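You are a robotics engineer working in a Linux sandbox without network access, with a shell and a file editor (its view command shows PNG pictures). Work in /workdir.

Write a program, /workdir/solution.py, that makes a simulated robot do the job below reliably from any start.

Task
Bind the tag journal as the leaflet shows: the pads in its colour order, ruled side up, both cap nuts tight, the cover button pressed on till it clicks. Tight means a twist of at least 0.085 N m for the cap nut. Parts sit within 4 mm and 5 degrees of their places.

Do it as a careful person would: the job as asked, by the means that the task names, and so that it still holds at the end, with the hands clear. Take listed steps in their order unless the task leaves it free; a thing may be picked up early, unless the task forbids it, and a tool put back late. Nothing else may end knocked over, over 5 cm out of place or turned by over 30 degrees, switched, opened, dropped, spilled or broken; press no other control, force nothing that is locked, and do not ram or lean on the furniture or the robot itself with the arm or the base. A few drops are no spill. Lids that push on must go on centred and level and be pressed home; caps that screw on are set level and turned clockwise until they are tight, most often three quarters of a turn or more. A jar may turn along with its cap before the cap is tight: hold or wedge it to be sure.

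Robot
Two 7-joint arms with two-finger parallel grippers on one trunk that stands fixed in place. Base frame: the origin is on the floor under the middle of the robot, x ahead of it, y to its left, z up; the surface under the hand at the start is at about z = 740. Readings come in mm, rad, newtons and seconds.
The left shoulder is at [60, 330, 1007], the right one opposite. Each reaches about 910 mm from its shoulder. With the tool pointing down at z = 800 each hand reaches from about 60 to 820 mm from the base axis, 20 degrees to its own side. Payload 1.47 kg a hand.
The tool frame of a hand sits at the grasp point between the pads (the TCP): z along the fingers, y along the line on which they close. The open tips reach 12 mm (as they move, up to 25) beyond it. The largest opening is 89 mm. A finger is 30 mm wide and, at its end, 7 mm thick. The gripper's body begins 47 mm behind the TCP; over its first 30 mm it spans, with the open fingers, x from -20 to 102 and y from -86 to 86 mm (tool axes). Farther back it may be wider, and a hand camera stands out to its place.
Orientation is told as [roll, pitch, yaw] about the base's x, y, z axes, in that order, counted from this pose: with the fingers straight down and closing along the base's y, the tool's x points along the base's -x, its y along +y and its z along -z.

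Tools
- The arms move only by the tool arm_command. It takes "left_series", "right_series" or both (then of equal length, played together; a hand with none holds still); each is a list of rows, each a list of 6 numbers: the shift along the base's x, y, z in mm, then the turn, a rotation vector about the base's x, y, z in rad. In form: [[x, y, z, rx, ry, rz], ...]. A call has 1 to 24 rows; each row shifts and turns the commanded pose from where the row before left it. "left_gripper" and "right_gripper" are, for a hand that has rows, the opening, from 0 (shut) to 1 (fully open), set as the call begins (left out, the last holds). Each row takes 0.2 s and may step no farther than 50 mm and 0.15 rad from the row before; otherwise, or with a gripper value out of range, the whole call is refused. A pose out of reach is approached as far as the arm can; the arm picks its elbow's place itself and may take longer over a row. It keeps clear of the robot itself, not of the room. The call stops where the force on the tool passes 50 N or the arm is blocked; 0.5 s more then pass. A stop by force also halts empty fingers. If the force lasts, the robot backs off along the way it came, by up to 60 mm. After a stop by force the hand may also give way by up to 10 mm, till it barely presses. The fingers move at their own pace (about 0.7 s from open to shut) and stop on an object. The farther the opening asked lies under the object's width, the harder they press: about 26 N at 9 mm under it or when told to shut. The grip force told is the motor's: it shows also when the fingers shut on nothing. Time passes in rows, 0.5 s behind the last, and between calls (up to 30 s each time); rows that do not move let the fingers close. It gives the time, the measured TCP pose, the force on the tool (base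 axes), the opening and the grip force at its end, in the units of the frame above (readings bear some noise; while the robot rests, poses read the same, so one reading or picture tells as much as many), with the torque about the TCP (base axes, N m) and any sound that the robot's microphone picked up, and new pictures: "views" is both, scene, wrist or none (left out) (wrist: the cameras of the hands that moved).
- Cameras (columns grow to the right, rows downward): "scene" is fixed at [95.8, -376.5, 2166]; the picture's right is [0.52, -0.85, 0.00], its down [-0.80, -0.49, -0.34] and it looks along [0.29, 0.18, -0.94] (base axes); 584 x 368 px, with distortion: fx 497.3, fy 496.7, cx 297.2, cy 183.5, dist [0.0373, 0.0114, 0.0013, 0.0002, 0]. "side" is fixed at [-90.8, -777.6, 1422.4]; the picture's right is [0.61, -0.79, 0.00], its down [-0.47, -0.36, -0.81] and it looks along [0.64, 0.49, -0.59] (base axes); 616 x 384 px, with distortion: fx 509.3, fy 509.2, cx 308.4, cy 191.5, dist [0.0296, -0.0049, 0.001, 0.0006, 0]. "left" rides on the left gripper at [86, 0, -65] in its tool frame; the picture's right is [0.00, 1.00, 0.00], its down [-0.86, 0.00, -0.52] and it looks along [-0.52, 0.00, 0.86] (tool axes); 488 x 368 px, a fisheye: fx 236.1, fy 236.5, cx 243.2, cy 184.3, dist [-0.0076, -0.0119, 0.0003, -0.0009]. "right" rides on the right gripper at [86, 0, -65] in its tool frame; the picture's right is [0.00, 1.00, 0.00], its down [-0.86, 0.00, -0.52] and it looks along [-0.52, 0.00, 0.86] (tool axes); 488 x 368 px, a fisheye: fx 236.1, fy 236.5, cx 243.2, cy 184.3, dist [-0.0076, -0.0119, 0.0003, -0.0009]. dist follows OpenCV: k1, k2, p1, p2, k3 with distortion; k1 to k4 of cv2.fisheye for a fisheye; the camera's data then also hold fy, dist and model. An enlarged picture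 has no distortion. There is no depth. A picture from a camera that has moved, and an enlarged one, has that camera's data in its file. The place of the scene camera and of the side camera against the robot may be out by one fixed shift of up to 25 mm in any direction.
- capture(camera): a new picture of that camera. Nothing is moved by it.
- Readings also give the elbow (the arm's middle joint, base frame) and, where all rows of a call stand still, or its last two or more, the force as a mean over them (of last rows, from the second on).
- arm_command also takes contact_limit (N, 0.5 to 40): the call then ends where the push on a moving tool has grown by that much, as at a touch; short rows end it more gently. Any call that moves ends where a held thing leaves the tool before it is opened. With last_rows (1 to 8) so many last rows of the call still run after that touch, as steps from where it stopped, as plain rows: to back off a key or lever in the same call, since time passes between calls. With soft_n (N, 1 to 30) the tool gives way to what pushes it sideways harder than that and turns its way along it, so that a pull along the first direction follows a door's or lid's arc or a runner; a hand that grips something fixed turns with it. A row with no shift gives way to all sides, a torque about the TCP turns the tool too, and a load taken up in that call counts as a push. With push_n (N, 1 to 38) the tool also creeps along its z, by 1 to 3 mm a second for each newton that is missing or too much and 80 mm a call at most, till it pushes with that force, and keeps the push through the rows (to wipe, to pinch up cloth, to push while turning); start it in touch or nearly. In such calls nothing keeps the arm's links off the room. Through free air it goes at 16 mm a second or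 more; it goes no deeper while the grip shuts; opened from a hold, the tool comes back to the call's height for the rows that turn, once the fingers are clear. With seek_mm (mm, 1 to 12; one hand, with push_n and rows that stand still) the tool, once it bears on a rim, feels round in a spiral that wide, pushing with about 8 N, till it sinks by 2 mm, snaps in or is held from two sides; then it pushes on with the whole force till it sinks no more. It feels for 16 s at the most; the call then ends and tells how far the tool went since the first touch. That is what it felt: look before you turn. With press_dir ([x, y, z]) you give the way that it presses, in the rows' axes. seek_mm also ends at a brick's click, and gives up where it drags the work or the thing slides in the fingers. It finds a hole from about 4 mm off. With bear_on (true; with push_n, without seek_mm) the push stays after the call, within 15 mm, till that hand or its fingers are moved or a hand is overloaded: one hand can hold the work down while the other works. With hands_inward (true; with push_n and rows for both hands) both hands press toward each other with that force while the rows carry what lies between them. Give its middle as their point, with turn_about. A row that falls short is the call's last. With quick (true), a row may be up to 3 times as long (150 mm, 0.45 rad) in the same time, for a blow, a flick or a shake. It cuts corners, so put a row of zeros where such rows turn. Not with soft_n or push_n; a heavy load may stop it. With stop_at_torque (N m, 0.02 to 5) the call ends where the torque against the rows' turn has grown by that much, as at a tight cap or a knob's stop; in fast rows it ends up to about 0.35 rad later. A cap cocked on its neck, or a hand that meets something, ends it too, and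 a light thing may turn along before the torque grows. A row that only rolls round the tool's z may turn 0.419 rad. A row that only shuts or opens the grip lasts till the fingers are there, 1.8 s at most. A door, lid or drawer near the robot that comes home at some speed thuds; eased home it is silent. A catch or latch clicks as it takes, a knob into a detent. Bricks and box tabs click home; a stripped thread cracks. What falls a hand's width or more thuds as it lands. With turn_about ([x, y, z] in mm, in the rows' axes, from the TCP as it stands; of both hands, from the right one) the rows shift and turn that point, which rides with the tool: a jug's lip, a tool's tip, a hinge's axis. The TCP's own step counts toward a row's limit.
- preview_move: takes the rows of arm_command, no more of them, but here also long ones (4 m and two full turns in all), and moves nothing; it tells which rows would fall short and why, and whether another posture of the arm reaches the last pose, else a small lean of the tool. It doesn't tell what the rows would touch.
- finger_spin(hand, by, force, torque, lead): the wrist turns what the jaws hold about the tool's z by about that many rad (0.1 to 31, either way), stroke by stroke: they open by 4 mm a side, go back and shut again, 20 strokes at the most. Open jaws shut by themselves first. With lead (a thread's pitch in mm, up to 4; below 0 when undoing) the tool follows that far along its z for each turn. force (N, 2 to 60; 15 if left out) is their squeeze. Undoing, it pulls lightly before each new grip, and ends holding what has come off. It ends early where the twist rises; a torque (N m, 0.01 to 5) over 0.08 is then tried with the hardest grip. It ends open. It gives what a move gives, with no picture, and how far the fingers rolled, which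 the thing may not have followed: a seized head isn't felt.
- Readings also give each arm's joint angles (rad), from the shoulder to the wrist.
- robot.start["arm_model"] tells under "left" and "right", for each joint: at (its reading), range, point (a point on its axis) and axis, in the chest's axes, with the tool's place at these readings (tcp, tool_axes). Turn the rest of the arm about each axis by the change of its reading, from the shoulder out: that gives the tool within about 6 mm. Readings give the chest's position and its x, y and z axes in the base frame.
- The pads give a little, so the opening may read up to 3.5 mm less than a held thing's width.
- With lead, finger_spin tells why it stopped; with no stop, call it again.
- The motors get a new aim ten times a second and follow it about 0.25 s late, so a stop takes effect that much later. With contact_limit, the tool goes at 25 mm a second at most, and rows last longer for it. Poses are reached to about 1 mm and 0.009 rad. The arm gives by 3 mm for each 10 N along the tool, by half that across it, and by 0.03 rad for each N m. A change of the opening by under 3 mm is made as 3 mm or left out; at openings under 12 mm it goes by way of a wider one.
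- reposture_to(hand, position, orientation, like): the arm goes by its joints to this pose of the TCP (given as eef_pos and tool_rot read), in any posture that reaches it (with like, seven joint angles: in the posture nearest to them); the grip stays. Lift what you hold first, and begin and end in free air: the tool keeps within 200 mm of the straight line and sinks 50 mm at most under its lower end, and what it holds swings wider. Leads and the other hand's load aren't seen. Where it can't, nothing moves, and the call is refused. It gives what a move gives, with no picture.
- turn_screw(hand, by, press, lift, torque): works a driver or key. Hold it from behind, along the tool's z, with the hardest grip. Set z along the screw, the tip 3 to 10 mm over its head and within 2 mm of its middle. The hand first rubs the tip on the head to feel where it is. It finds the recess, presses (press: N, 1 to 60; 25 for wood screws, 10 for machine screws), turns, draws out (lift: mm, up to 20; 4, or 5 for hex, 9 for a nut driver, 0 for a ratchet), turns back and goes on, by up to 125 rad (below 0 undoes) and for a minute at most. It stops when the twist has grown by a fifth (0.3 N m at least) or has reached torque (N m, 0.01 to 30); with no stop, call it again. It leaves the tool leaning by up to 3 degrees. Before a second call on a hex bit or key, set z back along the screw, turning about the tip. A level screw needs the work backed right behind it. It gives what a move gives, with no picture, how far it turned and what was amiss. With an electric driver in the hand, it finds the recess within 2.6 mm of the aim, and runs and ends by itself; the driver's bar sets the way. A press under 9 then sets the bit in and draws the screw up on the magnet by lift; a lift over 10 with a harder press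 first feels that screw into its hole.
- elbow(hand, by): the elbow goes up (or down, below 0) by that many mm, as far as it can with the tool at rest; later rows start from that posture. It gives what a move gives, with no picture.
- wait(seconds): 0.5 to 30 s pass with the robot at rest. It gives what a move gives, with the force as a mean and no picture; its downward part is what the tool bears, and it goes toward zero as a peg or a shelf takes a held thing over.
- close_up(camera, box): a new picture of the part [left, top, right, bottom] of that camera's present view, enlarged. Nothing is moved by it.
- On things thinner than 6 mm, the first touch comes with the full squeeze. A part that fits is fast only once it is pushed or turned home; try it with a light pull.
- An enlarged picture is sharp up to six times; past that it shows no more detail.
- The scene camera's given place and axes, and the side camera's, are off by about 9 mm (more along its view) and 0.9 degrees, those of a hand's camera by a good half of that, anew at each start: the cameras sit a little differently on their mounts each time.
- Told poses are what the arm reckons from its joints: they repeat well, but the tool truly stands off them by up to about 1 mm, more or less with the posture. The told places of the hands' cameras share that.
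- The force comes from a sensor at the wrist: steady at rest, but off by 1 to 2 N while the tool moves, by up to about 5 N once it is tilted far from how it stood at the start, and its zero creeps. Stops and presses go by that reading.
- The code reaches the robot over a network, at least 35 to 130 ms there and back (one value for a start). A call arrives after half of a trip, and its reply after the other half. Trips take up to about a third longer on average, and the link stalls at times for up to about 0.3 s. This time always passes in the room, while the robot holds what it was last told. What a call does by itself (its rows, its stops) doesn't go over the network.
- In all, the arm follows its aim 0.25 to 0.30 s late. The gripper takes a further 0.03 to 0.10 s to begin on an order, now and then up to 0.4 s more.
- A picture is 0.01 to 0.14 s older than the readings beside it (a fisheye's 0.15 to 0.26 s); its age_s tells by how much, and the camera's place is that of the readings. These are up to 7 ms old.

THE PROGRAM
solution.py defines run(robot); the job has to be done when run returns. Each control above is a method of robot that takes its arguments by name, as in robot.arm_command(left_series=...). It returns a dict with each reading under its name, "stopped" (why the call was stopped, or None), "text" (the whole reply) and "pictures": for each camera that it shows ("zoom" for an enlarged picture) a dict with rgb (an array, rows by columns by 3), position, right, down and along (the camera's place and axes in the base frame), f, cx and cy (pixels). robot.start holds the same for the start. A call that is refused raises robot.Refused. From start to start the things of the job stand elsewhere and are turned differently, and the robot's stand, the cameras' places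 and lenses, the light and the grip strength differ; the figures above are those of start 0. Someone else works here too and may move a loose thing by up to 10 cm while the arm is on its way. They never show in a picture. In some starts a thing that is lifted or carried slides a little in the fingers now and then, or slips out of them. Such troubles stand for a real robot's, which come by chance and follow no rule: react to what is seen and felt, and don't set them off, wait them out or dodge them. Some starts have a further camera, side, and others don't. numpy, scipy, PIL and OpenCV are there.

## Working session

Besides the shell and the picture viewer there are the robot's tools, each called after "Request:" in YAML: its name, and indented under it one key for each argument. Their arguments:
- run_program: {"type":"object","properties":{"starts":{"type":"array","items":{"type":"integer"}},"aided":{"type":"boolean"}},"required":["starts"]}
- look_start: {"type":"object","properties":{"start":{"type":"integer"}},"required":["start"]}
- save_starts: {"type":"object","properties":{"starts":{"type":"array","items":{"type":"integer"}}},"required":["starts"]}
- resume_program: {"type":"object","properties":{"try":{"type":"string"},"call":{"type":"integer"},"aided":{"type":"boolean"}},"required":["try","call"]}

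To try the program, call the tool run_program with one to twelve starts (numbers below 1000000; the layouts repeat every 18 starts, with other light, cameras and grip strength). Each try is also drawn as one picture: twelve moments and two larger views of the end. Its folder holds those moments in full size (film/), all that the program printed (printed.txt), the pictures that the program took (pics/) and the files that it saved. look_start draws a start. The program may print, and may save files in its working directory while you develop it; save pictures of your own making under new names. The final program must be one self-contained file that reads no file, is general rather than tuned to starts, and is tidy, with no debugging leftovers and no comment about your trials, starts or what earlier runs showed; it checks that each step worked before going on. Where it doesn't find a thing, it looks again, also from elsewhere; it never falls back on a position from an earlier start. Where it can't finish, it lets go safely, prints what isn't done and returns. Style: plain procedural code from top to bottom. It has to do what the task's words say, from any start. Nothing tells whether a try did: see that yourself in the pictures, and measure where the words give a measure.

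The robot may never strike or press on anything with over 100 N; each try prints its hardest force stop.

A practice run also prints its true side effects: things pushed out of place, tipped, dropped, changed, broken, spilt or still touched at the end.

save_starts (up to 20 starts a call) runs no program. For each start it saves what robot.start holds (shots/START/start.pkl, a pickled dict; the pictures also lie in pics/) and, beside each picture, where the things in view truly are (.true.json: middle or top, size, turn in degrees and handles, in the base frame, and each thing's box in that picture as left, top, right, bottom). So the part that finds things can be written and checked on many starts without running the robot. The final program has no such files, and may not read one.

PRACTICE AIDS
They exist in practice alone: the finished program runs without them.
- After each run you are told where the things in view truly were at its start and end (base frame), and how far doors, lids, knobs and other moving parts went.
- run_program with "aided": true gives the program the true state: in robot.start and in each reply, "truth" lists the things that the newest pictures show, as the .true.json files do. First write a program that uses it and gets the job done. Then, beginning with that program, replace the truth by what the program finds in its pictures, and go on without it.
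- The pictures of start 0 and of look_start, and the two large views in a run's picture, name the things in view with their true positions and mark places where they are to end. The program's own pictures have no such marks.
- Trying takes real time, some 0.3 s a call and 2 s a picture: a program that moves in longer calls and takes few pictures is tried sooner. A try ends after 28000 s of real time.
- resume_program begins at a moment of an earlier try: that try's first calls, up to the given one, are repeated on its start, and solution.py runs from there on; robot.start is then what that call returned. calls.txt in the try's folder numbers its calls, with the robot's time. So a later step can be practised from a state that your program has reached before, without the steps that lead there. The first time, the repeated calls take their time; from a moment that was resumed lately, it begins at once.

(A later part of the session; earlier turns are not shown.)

View /workdir/tmp/m.png

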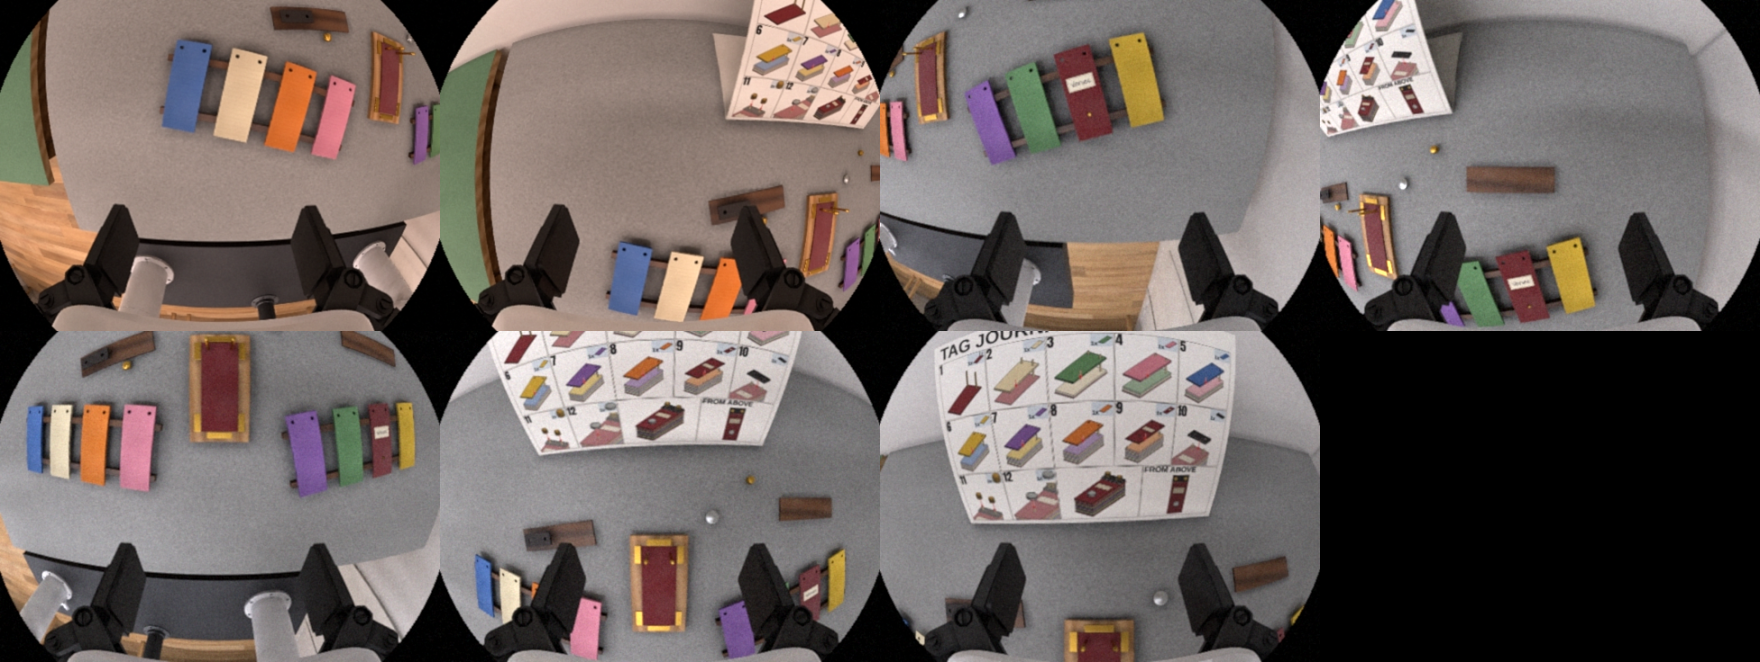

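View /workdir/tmp/m2.png

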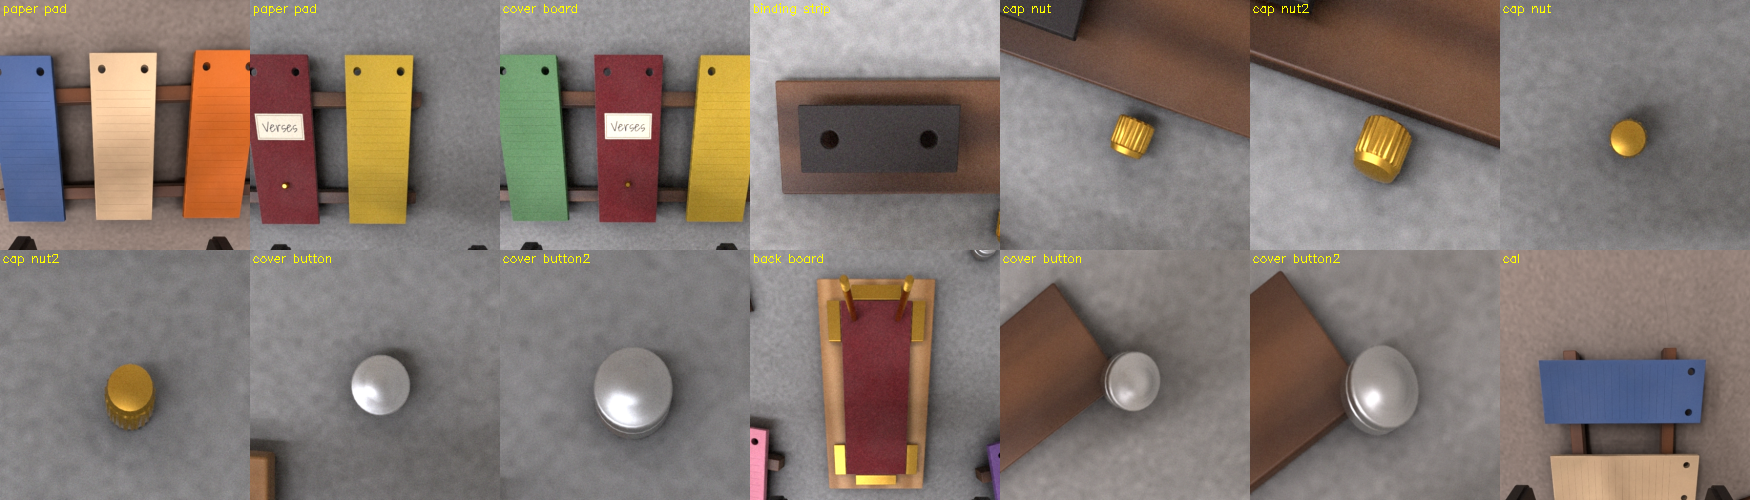

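Request:
run_program:
  starts: [0,1,2,3,4,5,6,8,9,10,11,13]
  aided: true

```text
start 0: the program ran to its end; ended at 123 s after 60 calls; force stops 0; side effects: none; picture: runs/012_start0/film.png
truly, at the start (base frame, mm): paper pad middle [437.0, 167.0, 757.0], turned -89.0 degrees; paper pad middle [467.0, -392.0, 757.0], turned -92.0 degrees; paper pad middle [449.0, -9.0, 757.0], turned -86.0 degrees; paper pad middle [434.0, 255.0, 757.0], turned -89.0 degrees; paper pad middle [460.0, -567.0, 757.0], turned -92.0 degrees; paper pad middle [472.0, -304.0, 757.0], turned -91.0 degrees; paper pad middle [441.0, 79.0, 757.0], turned -89.0 degrees; cover board middle [463.0, -480.0, 758.0], turned -92.0 degrees; binding strip middle [753.0, 178.0, 756.0], turned -126.0 degrees; cap nut middle [676.0, -216.0, 747.0], turned -22.0 degrees; cap nut middle [710.0, -657.0, 747.0], turned 145.0 degrees; cover button middle [747.0, -202.0, 746.0], turned -111.0 degrees; paper rest middle [438.0, 123.0, 747.0], turned -88.0 degrees; back board middle [565.0, -150.0, 783.0], turned -90.0 degrees; fittings board middle [732.0, 149.0, 747.0], turned -126.0 degrees; paper rest middle [462.0, -435.0, 747.0], turned -92.0 degrees
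truly, at the end (base frame, mm): paper pad middle [437.0, 167.0, 757.0], turned -89.0 degrees; paper pad middle [467.0, -392.0, 757.0], turned -92.0 degrees; paper pad middle [449.0, -9.0, 757.0], turned -86.0 degrees; paper pad middle [434.0, 255.0, 757.0], turned -89.0 degrees; paper pad middle [460.0, -567.0, 757.0], turned -92.0 degrees; paper pad middle [472.0, -304.0, 757.0], turned -91.0 degrees; paper pad middle [441.0, 79.0, 757.0], turned -89.0 degrees; cover board middle [463.0, -480.0, 758.0], turned -92.0 degrees; binding strip middle [753.0, 178.0, 756.0], turned -126.0 degrees; cap nut middle [676.0, -216.0, 747.0], turned -22.0 degrees; cap nut middle [710.0, -657.0, 747.0], turned 145.0 degrees; cover button middle [747.0, -202.0, 746.0], turned -111.0 degrees; paper rest middle [462.0, -435.0, 747.0], turned -92.0 degrees; fittings board middle [697.0, -450.0, 743.0], turned -90.0 degrees

start 1: the program ran to its end; ended at 119 s after 60 calls; force stops 0; side effects: none; picture: runs/012_start1/film.png
truly, at the start (base frame, mm): paper pad middle [486.0, 195.0, 757.0], turned -74.0 degrees; paper pad middle [577.0, -328.0, 757.0], turned -87.0 degrees; paper pad middle [543.0, 29.0, 757.0], turned -71.0 degrees; paper pad middle [460.0, 279.0, 757.0], turned -74.0 degrees; paper pad middle [585.0, -503.0, 757.0], turned -87.0 degrees; paper pad middle [575.0, -240.0, 757.0], turned -86.0 degrees; paper pad middle [513.0, 111.0, 757.0], turned -74.0 degrees; cover board middle [580.0, -416.0, 758.0], turned -87.0 degrees; binding strip middle [715.0, 280.0, 756.0], turned -86.0 degrees; cap nut middle [677.0, -13.0, 747.0], turned 15.0 degrees; cap nut middle [388.0, -411.0, 747.0], turned 78.0 degrees; cover button middle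 [682.0, -187.0, 746.0], turned 13.0 degrees; paper rest middle [498.0, 153.0, 747.0], turned -73.0 degrees; back board middle [565.0, -100.0, 783.0], turned -90.0 degrees; fittings board middle [717.0, 245.0, 747.0], turned -86.0 degrees; paper rest middle [575.0, -372.0, 747.0], turned -87.0 degrees
truly, at the end (base frame, mm): paper pad middle [486.0, 195.0, 757.0], turned -74.0 degrees; paper pad middle [577.0, -328.0, 757.0], turned -87.0 degrees; paper pad middle [543.0, 29.0, 757.0], turned -71.0 degrees; paper pad middle [460.0, 279.0, 757.0], turned -74.0 degrees; paper pad middle [585.0, -503.0, 757.0], turned -87.0 degrees; paper pad middle [575.0, -240.0, 757.0], turned -86.0 degrees; paper pad middle [513.0, 111.0, 757.0], turned -74.0 degrees; cover board middle [580.0, -416.0, 758.0], turned -87.0 degrees; binding strip middle [715.0, 280.0, 756.0], turned -86.0 degrees; cap nut middle [677.0, -13.0, 747.0], turned 15.0 degrees; cap nut middle [388.0, -411.0, 747.0], turned 78.0 degrees; cover button middle [682.0, -187.0, 746.0], turned 13.0 degrees; paper rest middle [575.0, -372.0, 747.0], turned -87.0 degrees; fittings board middle [697.0, -400.0, 743.0], turned -90.0 degrees

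start 2: the program ran to its end; ended at 104 s after 60 calls; force stops 0; side effects: none; picture: runs/012_start2/film.png
truly, at the start (base frame, mm): paper pad middle [521.0, 2.0, 757.0], turned -83.0 degrees; paper pad middle [516.0, -517.0, 757.0], turned -75.0 degrees; paper pad middle [551.0, -172.0, 757.0], turned -80.0 degrees; paper pad middle [508.0, 89.0, 757.0], turned -83.0 degrees; paper pad middle [563.0, -687.0, 757.0], turned -75.0 degrees; paper pad middle [495.0, -432.0, 757.0], turned -73.0 degrees; paper pad middle [534.0, -85.0, 757.0], turned -83.0 degrees; cover board middle [539.0, -602.0, 758.0], turned -75.0 degrees; binding strip middle [667.0, 38.0, 756.0], turned -75.0 degrees; cap nut middle [759.0, -255.0, 747.0], turned -98.0 degrees; cap nut middle [807.0, -626.0, 747.0], turned -116.0 degrees; cover button middle [713.0, -418.0, 746.0], turned 145.0 degrees; back board middle [615.0, -300.0, 783.0], turned -90.0 degrees; paper rest middle [526.0, -42.0, 747.0], turned -81.0 degrees; paper rest middle [525.0, -560.0, 747.0], turned -75.0 degrees; fittings board middle [676.0, 4.0, 747.0], turned -75.0 degrees
truly, at the end (base frame, mm): paper pad middle [521.0, 2.0, 757.0], turned -83.0 degrees; paper pad middle [516.0, -517.0, 757.0], turned -75.0 degrees; paper pad middle [551.0, -172.0, 757.0], turned -80.0 degrees; paper pad middle [508.0, 89.0, 757.0], turned -83.0 degrees; paper pad middle [563.0, -687.0, 757.0], turned -75.0 degrees; paper pad middle [495.0, -432.0, 757.0], turned -73.0 degrees; paper pad middle [534.0, -85.0, 757.0], turned -83.0 degrees; cover board middle [539.0, -602.0, 758.0], turned -75.0 degrees; binding strip middle [667.0, 38.0, 756.0], turned -75.0 degrees; cap nut middle [759.0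, -255.0, 747.0], turned -98.0 degrees; cap nut middle [807.0, -626.0, 747.0], turned -116.0 degrees; cover button middle [713.0, -418.0, 746.0], turned 145.0 degrees; paper rest middle [525.0, -560.0, 747.0], turned -75.0 degrees; upright middle [610.0, 823.0, 840.0], turned -90.0 degrees; back board middle [615.0, -300.0, 783.0], turned -90.0 degrees

start 3: the program ran to its end; ended at 117 s after 60 calls; force stops 0; side effects: none; picture: runs/012_start3/film.png
truly, at the start (base frame, mm): paper pad middle [457.0, 99.0, 757.0], turned -73.0 degrees; paper pad middle [504.0, -418.0, 757.0], turned -83.0 degrees; paper pad middle [516.0, -67.0, 757.0], turned -71.0 degrees; paper pad middle [430.0, 182.0, 757.0], turned -73.0 degrees; paper pad middle [524.0, -593.0, 757.0], turned -83.0 degrees; paper pad middle [496.0, -330.0, 757.0], turned -82.0 degrees; paper pad middle [485.0, 15.0, 757.0], turned -73.0 degrees; cover board middle [513.0, -505.0, 758.0], turned -83.0 degrees; binding strip middle [665.0, 31.0, 756.0], turned -80.0 degrees; cap nut middle [717.0, -122.0, 747.0], turned 1.0 degrees; cap nut middle [701.0, -306.0, 747.0], turned 178.0 degrees; cover button middle [729.0, -261.0, 746.0], turned 125.0 degrees; back board middle [565.0, -200.0, 783.0], turned -90.0 degrees; paper rest middle [470.0, 56.0, 747.0], turned -72.0 degrees; paper rest middle [505.0, -462.0, 747.0], turned -83.0 degrees; fittings board middle [672.0, -4.0, 747.0], turned -80.0 degrees
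truly, at the end (base frame, mm): paper pad middle [457.0, 99.0, 757.0], turned -73.0 degrees; paper pad middle [504.0, -418.0, 757.0], turned -83.0 degrees; paper pad middle [516.0, -67.0, 757.0], turned -71.0 degrees; paper pad middle [430.0, 182.0, 757.0], turned -73.0 degrees; paper pad middle [524.0, -593.0, 757.0], turned -83.0 degrees; paper pad middle [496.0, -330.0, 757.0], turned -82.0 degrees; paper pad middle [485.0, 15.0, 757.0], turned -73.0 degrees; cover board middle [513.0, -505.0, 758.0], turned -83.0 degrees; binding strip middle [665.0, 31.0, 756.0], turned -80.0 degrees; cap nut middle [717.0, -122.0, 747.0], turned 1.0 degrees; cap nut middle [701.0, -306.0, 747.0], turned 178.0 degrees; cover button middle [729.0, -261.0, 746.0], turned 125.0 degrees; paper rest middle [505.0, -462.0, 747.0], turned -83.0 degrees; fittings board middle [697.0, -500.0, 743.0], turned -90.0 degrees

start 4: the program ran to its end; ended at 119 s after 60 calls; force stops 0; side effects: none; picture: runs/012_start4/film.png
truly, at the start (base frame, mm): paper pad middle [434.0, 86.0, 757.0], turned -91.0 degrees; paper pad middle [531.0, -419.0, 757.0], turned -89.0 degrees; paper pad middle [438.0, -90.0, 757.0], turned -89.0 degrees; paper pad middle [434.0, 174.0, 757.0], turned -91.0 degrees; paper pad middle [533.0, -595.0, 757.0], turned -89.0 degrees; paper pad middle [532.0, -331.0, 757.0], turned -88.0 degrees; paper pad middle [434.0, -2.0, 757.0], turned -91.0 degrees; cover board middle [531.0, -507.0, 758.0], turned -89.0 degrees; binding strip middle [598.0, 190.0, 756.0], turned -75.0 degrees; cap nut middle [726.0, -51.0, 747.0], turned -33.0 degrees; cap nut middle [681.0, -376.0, 747.0], turned 147.0 degrees; cover button middle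 [768.0, -533.0, 746.0], turned -59.0 degrees; back board middle [565.0, -200.0, 783.0], turned -90.0 degrees; paper rest middle [432.0, 42.0, 747.0], turned -90.0 degrees; fittings board middle [608.0, 156.0, 747.0], turned -75.0 degrees; paper rest middle [528.0, -463.0, 747.0], turned -89.0 degrees
truly, at the end (base frame, mm): paper pad middle [434.0, 86.0, 757.0], turned -91.0 degrees; paper pad middle [531.0, -419.0, 757.0], turned -89.0 degrees; paper pad middle [438.0, -90.0, 757.0], turned -89.0 degrees; paper pad middle [434.0, 174.0, 757.0], turned -91.0 degrees; paper pad middle [533.0, -595.0, 757.0], turned -89.0 degrees; paper pad middle [532.0, -331.0, 757.0], turned -88.0 degrees; paper pad middle [434.0, -2.0, 757.0], turned -91.0 degrees; cover board middle [531.0, -507.0, 758.0], turned -89.0 degrees; binding strip middle [598.0, 190.0, 756.0], turned -75.0 degrees; cap nut middle [726.0, -51.0, 747.0], turned -33.0 degrees; cap nut middle [681.0, -376.0, 747.0], turned 147.0 degrees; cover button middle [768.0, -533.0, 746.0], turned -59.0 degrees; paper rest middle [528.0, -463.0, 747.0], turned -89.0 degrees; fittings board middle [697.0, -500.0, 743.0], turned -90.0 degrees

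start 5: the program ran to its end; ended at 121 s after 60 calls; force stops 0; side effects: none; picture: runs/012_start5/film.png
truly, at the start (base frame, mm): paper pad middle [470.0, 62.0, 757.0], turned -74.0 degrees; paper pad middle [612.0, -496.0, 757.0], turned -102.0 degrees; paper pad middle [525.0, -106.0, 757.0], turned -72.0 degrees; paper pad middle [445.0, 146.0, 757.0], turned -74.0 degrees; paper pad middle [574.0, -668.0, 757.0], turned -102.0 degrees; paper pad middle [633.0, -411.0, 757.0], turned -101.0 degrees; paper pad middle [496.0, -23.0, 757.0], turned -74.0 degrees; cover board middle [593.0, -582.0, 758.0], turned -102.0 degrees; binding strip middle [699.0, 100.0, 756.0], turned -68.0 degrees; cap nut middle [803.0, -51.0, 747.0], turned -53.0 degrees; cap nut middle [765.0, -445.0, 747.0], turned -149.0 degrees; cover button middle [760.0, -272.0, 746.0], turned 49.0 degrees; paper rest middle [481.0, 19.0, 747.0], turned -73.0 degrees; back board middle [615.0, -250.0, 783.0], turned -90.0 degrees; fittings board middle [712.0, 68.0, 747.0], turned -68.0 degrees
truly, at the end (base frame, mm): paper pad middle [470.0, 62.0, 757.0], turned -74.0 degrees; paper pad middle [612.0, -496.0, 757.0], turned -102.0 degrees; paper pad middle [525.0, -106.0, 757.0], turned -72.0 degrees; paper pad middle [445.0, 146.0, 757.0], turned -74.0 degrees; paper pad middle [574.0, -668.0, 757.0], turned -102.0 degrees; paper pad middle [633.0, -411.0, 757.0], turned -101.0 degrees; paper pad middle [496.0, -23.0, 757.0], turned -74.0 degrees; cover board middle [593.0, -582.0, 758.0], turned -102.0 degrees; binding strip middle [699.0, 100.0, 756.0], turned -68.0 degrees; cap nut middle [803.0, -51.0, 747.0], turned -53.0 degrees; cap nut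 middle [765.0, -445.0, 747.0], turned -149.0 degrees; cover button middle [760.0, -272.0, 746.0], turned 49.0 degrees; paper rest middle [599.0, -538.0, 747.0], turned -102.0 degrees

start 6: the program ran to its end; ended at 121 s after 60 calls; force stops 0; side effects: none; picture: runs/012_start6/film.png
truly, at the start (base frame, mm): paper pad middle [518.0, 132.0, 757.0], turned -66.0 degrees; paper pad middle [510.0, -423.0, 757.0], turned -82.0 degrees; paper pad middle [596.0, -26.0, 757.0], turned -64.0 degrees; paper pad middle [481.0, 212.0, 757.0], turned -66.0 degrees; paper pad middle [534.0, -597.0, 757.0], turned -82.0 degrees; paper pad middle [500.0, -336.0, 757.0], turned -81.0 degrees; paper pad middle [555.0, 52.0, 757.0], turned -66.0 degrees; cover board middle [521.0, -510.0, 758.0], turned -82.0 degrees; binding strip middle [734.0, 80.0, 756.0], turned -64.0 degrees; cap nut middle [733.0, -263.0, 747.0], turned 43.0 degrees; cover button middle [792.0, -244.0, 746.0], turned -138.0 degrees; back board middle [615.0, -200.0, 783.0], turned -90.0 degrees; paper rest middle [535.0, 92.0, 747.0], turned -65.0 degrees; fittings board middle [749.0, 48.0, 747.0], turned -64.0 degrees; paper rest middle [512.0, -467.0, 747.0], turned -82.0 degrees
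truly, at the end (base frame, mm): paper pad middle [518.0, 132.0, 757.0], turned -66.0 degrees; paper pad middle [510.0, -423.0, 757.0], turned -82.0 degrees; paper pad middle [596.0, -26.0, 757.0], turned -64.0 degrees; paper pad middle [481.0, 212.0, 757.0], turned -66.0 degrees; paper pad middle [534.0, -597.0, 757.0], turned -82.0 degrees; paper pad middle [500.0, -336.0, 757.0], turned -81.0 degrees; paper pad middle [555.0, 52.0, 757.0], turned -66.0 degrees; cover board middle [521.0, -510.0, 758.0], turned -82.0 degrees; binding strip middle [734.0, 80.0, 756.0], turned -64.0 degrees; cap nut middle [859.0, 102.0, 747.0], turned -27.0 degrees; cap nut middle [733.0, -263.0, 747.0], turned 43.0 degrees; cover button middle [792.0, -244.0, 746.0], turned -138.0 degrees; paper rest middle [512.0, -467.0, 747.0], turned -82.0 degrees

start 8: the program ran to its end; ended at 117 s after 60 calls; force stops 0; side effects: none; picture: runs/012_start8/film.png
truly, at the start (base frame, mm): paper pad middle [539.0, 222.0, 757.0], turned -86.0 degrees; paper pad middle [427.0, -313.0, 757.0], turned -84.0 degrees; paper pad middle [559.0, 47.0, 757.0], turned -84.0 degrees; paper pad middle [531.0, 310.0, 757.0], turned -86.0 degrees; paper pad middle [446.0, -488.0, 757.0], turned -84.0 degrees; paper pad middle [419.0, -226.0, 757.0], turned -83.0 degrees; paper pad middle [547.0, 134.0, 757.0], turned -86.0 degrees; cover board middle [436.0, -401.0, 758.0], turned -84.0 degrees; binding strip middle [737.0, 181.0, 756.0], turned -97.0 degrees; cap nut middle [841.0, 245.0, 747.0], turned 147.0 degrees; cap nut middle [649.0, -233.0, 747.0], turned 18.0 degrees; cover button middle [610.0, -195.0, 746.0], turned 167.0 degrees; back board middle [565.0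, -100.0, 783.0], turned -90.0 degrees; paper rest middle [541.0, 178.0, 747.0], turned -85.0 degrees
truly, at the end (base frame, mm): paper pad middle [539.0, 222.0, 757.0], turned -86.0 degrees; paper pad middle [427.0, -313.0, 757.0], turned -84.0 degrees; paper pad middle [559.0, 47.0, 757.0], turned -84.0 degrees; paper pad middle [531.0, 310.0, 757.0], turned -86.0 degrees; paper pad middle [446.0, -488.0, 757.0], turned -84.0 degrees; paper pad middle [419.0, -226.0, 757.0], turned -83.0 degrees; paper pad middle [547.0, 134.0, 757.0], turned -86.0 degrees; cover board middle [436.0, -401.0, 758.0], turned -84.0 degrees; binding strip middle [737.0, 181.0, 756.0], turned -97.0 degrees; cap nut middle [841.0, 245.0, 747.0], turned 147.0 degrees; cap nut middle [649.0, -233.0, 747.0], turned 18.0 degrees; cover button middle [610.0, -195.0, 746.0], turned 167.0 degrees; paper rest middle [428.0, -357.0, 747.0], turned -84.0 degrees; fittings board middle [697.0, -400.0, 743.0], turned -90.0 degrees

start 9: the program ran to its end; ended at 123 s after 60 calls; force stops 0; side effects: none; picture: runs/012_start9/film.png
truly, at the start (base frame, mm): paper pad middle [491.0, 92.0, 757.0], turned -77.0 degrees; paper pad middle [573.0, -402.0, 757.0], turned -101.0 degrees; paper pad middle [540.0, -77.0, 757.0], turned -74.0 degrees; paper pad middle [469.0, 177.0, 757.0], turned -77.0 degrees; paper pad middle [539.0, -575.0, 757.0], turned -101.0 degrees; paper pad middle [592.0, -316.0, 757.0], turned -100.0 degrees; paper pad middle [514.0, 7.0, 757.0], turned -77.0 degrees; cover board middle [556.0, -488.0, 758.0], turned -101.0 degrees; binding strip middle [762.0, 108.0, 756.0], turned -63.0 degrees; cap nut middle [698.0, -198.0, 747.0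], turned -135.0 degrees; cap nut middle [742.0, -156.0, 747.0], turned 163.0 degrees; cover button middle [726.0, -365.0, 746.0], turned 39.0 degrees; paper rest middle [501.0, 49.0, 747.0], turned -75.0 degrees; back board middle [565.0, -200.0, 783.0], turned -90.0 degrees; paper rest middle [561.0, -444.0, 747.0], turned -101.0 degrees; fittings board middle [778.0, 77.0, 747.0], turned -63.0 degrees
truly, at the end (base frame, mm): paper pad middle [491.0, 92.0, 757.0], turned -77.0 degrees; paper pad middle [573.0, -402.0, 757.0], turned -101.0 degrees; paper pad middle [540.0, -77.0, 757.0], turned -74.0 degrees; paper pad middle [469.0, 177.0, 757.0], turned -77.0 degrees; paper pad middle [539.0, -575.0, 757.0], turned -101.0 degrees; paper pad middle [592.0, -316.0, 757.0], turned -100.0 degrees; paper pad middle [514.0, 7.0, 757.0], turned -77.0 degrees; cover board middle [556.0, -488.0, 758.0], turned -101.0 degrees; binding strip middle [762.0, 108.0, 756.0], turned -63.0 degrees; cap nut middle [698.0, -198.0, 747.0], turned -135.0 degrees; cap nut middle [742.0, -156.0, 747.0], turned 163.0 degrees; cover button middle [726.0, -365.0, 746.0], turned 39.0 degrees; paper rest middle [561.0, -444.0, 747.0], turned -101.0 degrees; fittings board middle [697.0, -500.0, 743.0], turned -90.0 degrees

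start 10: the program ran to its end; ended at 117 s after 60 calls; force stops 0; side effects: none; picture: runs/012_start10/film.png
truly, at the start (base frame, mm): paper pad middle [541.0, 174.0, 757.0], turned -87.0 degrees; paper pad middle [463.0, -358.0, 757.0], turned -95.0 degrees; paper pad middle [558.0, -1.0, 757.0], turned -85.0 degrees; paper pad middle [534.0, 262.0, 757.0], turned -87.0 degrees; paper pad middle [449.0, -534.0, 757.0], turned -95.0 degrees; paper pad middle [472.0, -271.0, 757.0], turned -93.0 degrees; paper pad middle [548.0, 87.0, 757.0], turned -87.0 degrees; cover board middle [455.0, -446.0, 758.0], turned -95.0 degrees; binding strip middle [669.0, 184.0, 756.0], turned -95.0 degrees; cap nut middle [794.0, 95.0, 747.0], turned -79.0 degrees; cap nut middle [681.0, -290.0, 747.0], turned -100.0 degrees; cover button middle [802.0, -484.0, 746.0], turned -20.0 degrees; back board middle [565.0, -150.0, 783.0], turned -90.0 degrees; paper rest middle [543.0, 130.0, 747.0], turned -86.0 degrees; fittings board middle [666.0, 149.0, 747.0], turned -95.0 degrees; paper rest middle [456.0, -402.0, 747.0], turned -95.0 degrees
truly, at the end (base frame, mm): paper pad middle [541.0, 174.0, 757.0], turned -87.0 degrees; paper pad middle [463.0, -358.0, 757.0], turned -95.0 degrees; paper pad middle [558.0, -1.0, 757.0], turned -85.0 degrees; paper pad middle [534.0, 262.0, 757.0], turned -87.0 degrees; paper pad middle [449.0, -534.0, 757.0], turned -95.0 degrees; paper pad middle [472.0, -271.0, 757.0], turned -93.0 degrees; paper pad middle [548.0, 87.0, 757.0], turned -87.0 degrees; cover board middle [455.0, -446.0, 758.0], turned -95.0 degrees; binding strip middle [669.0, 184.0, 756.0], turned -95.0 degrees; cap nut middle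 [794.0, 95.0, 747.0], turned -79.0 degrees; cap nut middle [681.0, -290.0, 747.0], turned -100.0 degrees; cover button middle [802.0, -484.0, 746.0], turned -20.0 degrees; paper rest middle [456.0, -402.0, 747.0], turned -95.0 degrees; fittings board middle [697.0, -450.0, 743.0], turned -90.0 degrees

start 11: the program ran to its end; ended at 122 s after 60 calls; force stops 0; side effects: none; picture: runs/012_start11/film.png
truly, at the start (base frame, mm): paper pad middle [508.0, 129.0, 757.0], turned -82.0 degrees; paper pad middle [583.0, -418.0, 757.0], turned -97.0 degrees; paper pad middle [541.0, -43.0, 757.0], turned -79.0 degrees; paper pad middle [493.0, 216.0, 757.0], turned -82.0 degrees; paper pad middle [562.0, -593.0, 757.0], turned -97.0 degrees; paper pad middle [595.0, -331.0, 757.0], turned -96.0 degrees; paper pad middle [522.0, 43.0, 757.0], turned -82.0 degrees; cover board middle [572.0, -506.0, 758.0], turned -97.0 degrees; binding strip middle [777.0, 126.0, 756.0], turned -118.0 degrees; cap nut middle [648.0, -112.0, 747.0], turned -140.0 degrees; cap nut middle [515.0, -714.0, 747.0], turned 20.0 degrees; cover button middle [707.0, -287.0, 746.0], turned -30.0 degrees; back board middle [565.0, -200.0, 783.0], turned -90.0 degrees; paper rest middle [514.0, 86.0, 747.0], turned -80.0 degrees; fittings board middle [761.0, 95.0, 747.0], turned -118.0 degrees; paper rest middle [574.0, -461.0, 747.0], turned -97.0 degrees
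truly, at the end (base frame, mm): paper pad middle [508.0, 129.0, 757.0], turned -82.0 degrees; paper pad middle [583.0, -418.0, 757.0], turned -97.0 degrees; paper pad middle [541.0, -43.0, 757.0], turned -79.0 degrees; paper pad middle [493.0, 216.0, 757.0], turned -82.0 degrees; paper pad middle [562.0, -593.0, 757.0], turned -97.0 degrees; paper pad middle [595.0, -331.0, 757.0], turned -96.0 degrees; paper pad middle [522.0, 43.0, 757.0], turned -82.0 degrees; cover board middle [572.0, -506.0, 758.0], turned -97.0 degrees; binding strip middle [777.0, 126.0, 756.0], turned -118.0 degrees; cap nut middle [648.0, -112.0, 747.0], turned -140.0 degrees; cap nut middle [515.0, -714.0, 747.0], turned 20.0 degrees; cover button middle [707.0, -287.0, 746.0], turned -30.0 degrees; paper rest middle [574.0, -461.0, 747.0], turned -97.0 degrees; fittings board middle [697.0, -500.0, 743.0], turned -90.0 degrees

start 13: the program ran to its end; ended at 117 s after 60 calls; force stops 0; side effects: none; picture: runs/012_start13/film.png
truly, at the start (base frame, mm): paper pad middle [565.0, 147.0, 757.0], turned -78.0 degrees; paper pad middle [613.0, -383.0, 757.0], turned -73.0 degrees; paper pad middle [609.0, -24.0, 757.0], turned -76.0 degrees; paper pad middle [545.0, 232.0, 757.0], turned -78.0 degrees; paper pad middle [665.0, -552.0, 757.0], turned -73.0 degrees; paper pad middle [589.0, -299.0, 757.0], turned -72.0 degrees; paper pad middle [585.0, 61.0, 757.0], turned -78.0 degrees; cover board middle [639.0, -468.0, 758.0], turned -73.0 degrees; binding strip middle [779.0, 232.0, 756.0], turned -97.0 degrees; cap nut middle [777.0, -62.0, 747.0], turned -32.0 degrees; cap nut middle [782.0, -328.0, 747.0], turned 155.0 degrees; cover button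 middle [823.0, -337.0, 746.0], turned 164.0 degrees; paper rest middle [574.0, 104.0, 747.0], turned -77.0 degrees; back board middle [665.0, -150.0, 783.0], turned -90.0 degrees; paper rest middle [623.0, -427.0, 747.0], turned -73.0 degrees
truly, at the end (base frame, mm): paper pad middle [565.0, 147.0, 757.0], turned -78.0 degrees; paper pad middle [613.0, -383.0, 757.0], turned -73.0 degrees; paper pad middle [609.0, -24.0, 757.0], turned -76.0 degrees; paper pad middle [545.0, 232.0, 757.0], turned -78.0 degrees; paper pad middle [665.0, -552.0, 757.0], turned -73.0 degrees; paper pad middle [589.0, -299.0, 757.0], turned -72.0 degrees; paper pad middle [585.0, 61.0, 757.0], turned -78.0 degrees; cover board middle [639.0, -468.0, 758.0], turned -73.0 degrees; binding strip middle [779.0, 232.0, 756.0], turned -97.0 degrees; cap nut middle [777.0, -62.0, 747.0], turned -32.0 degrees; cap nut middle [782.0, -328.0, 747.0], turned 155.0 degrees; cover button middle [823.0, -337.0, 746.0], turned 164.0 degrees; paper rest middle [623.0, -427.0, 747.0], turned -73.0 degrees
```

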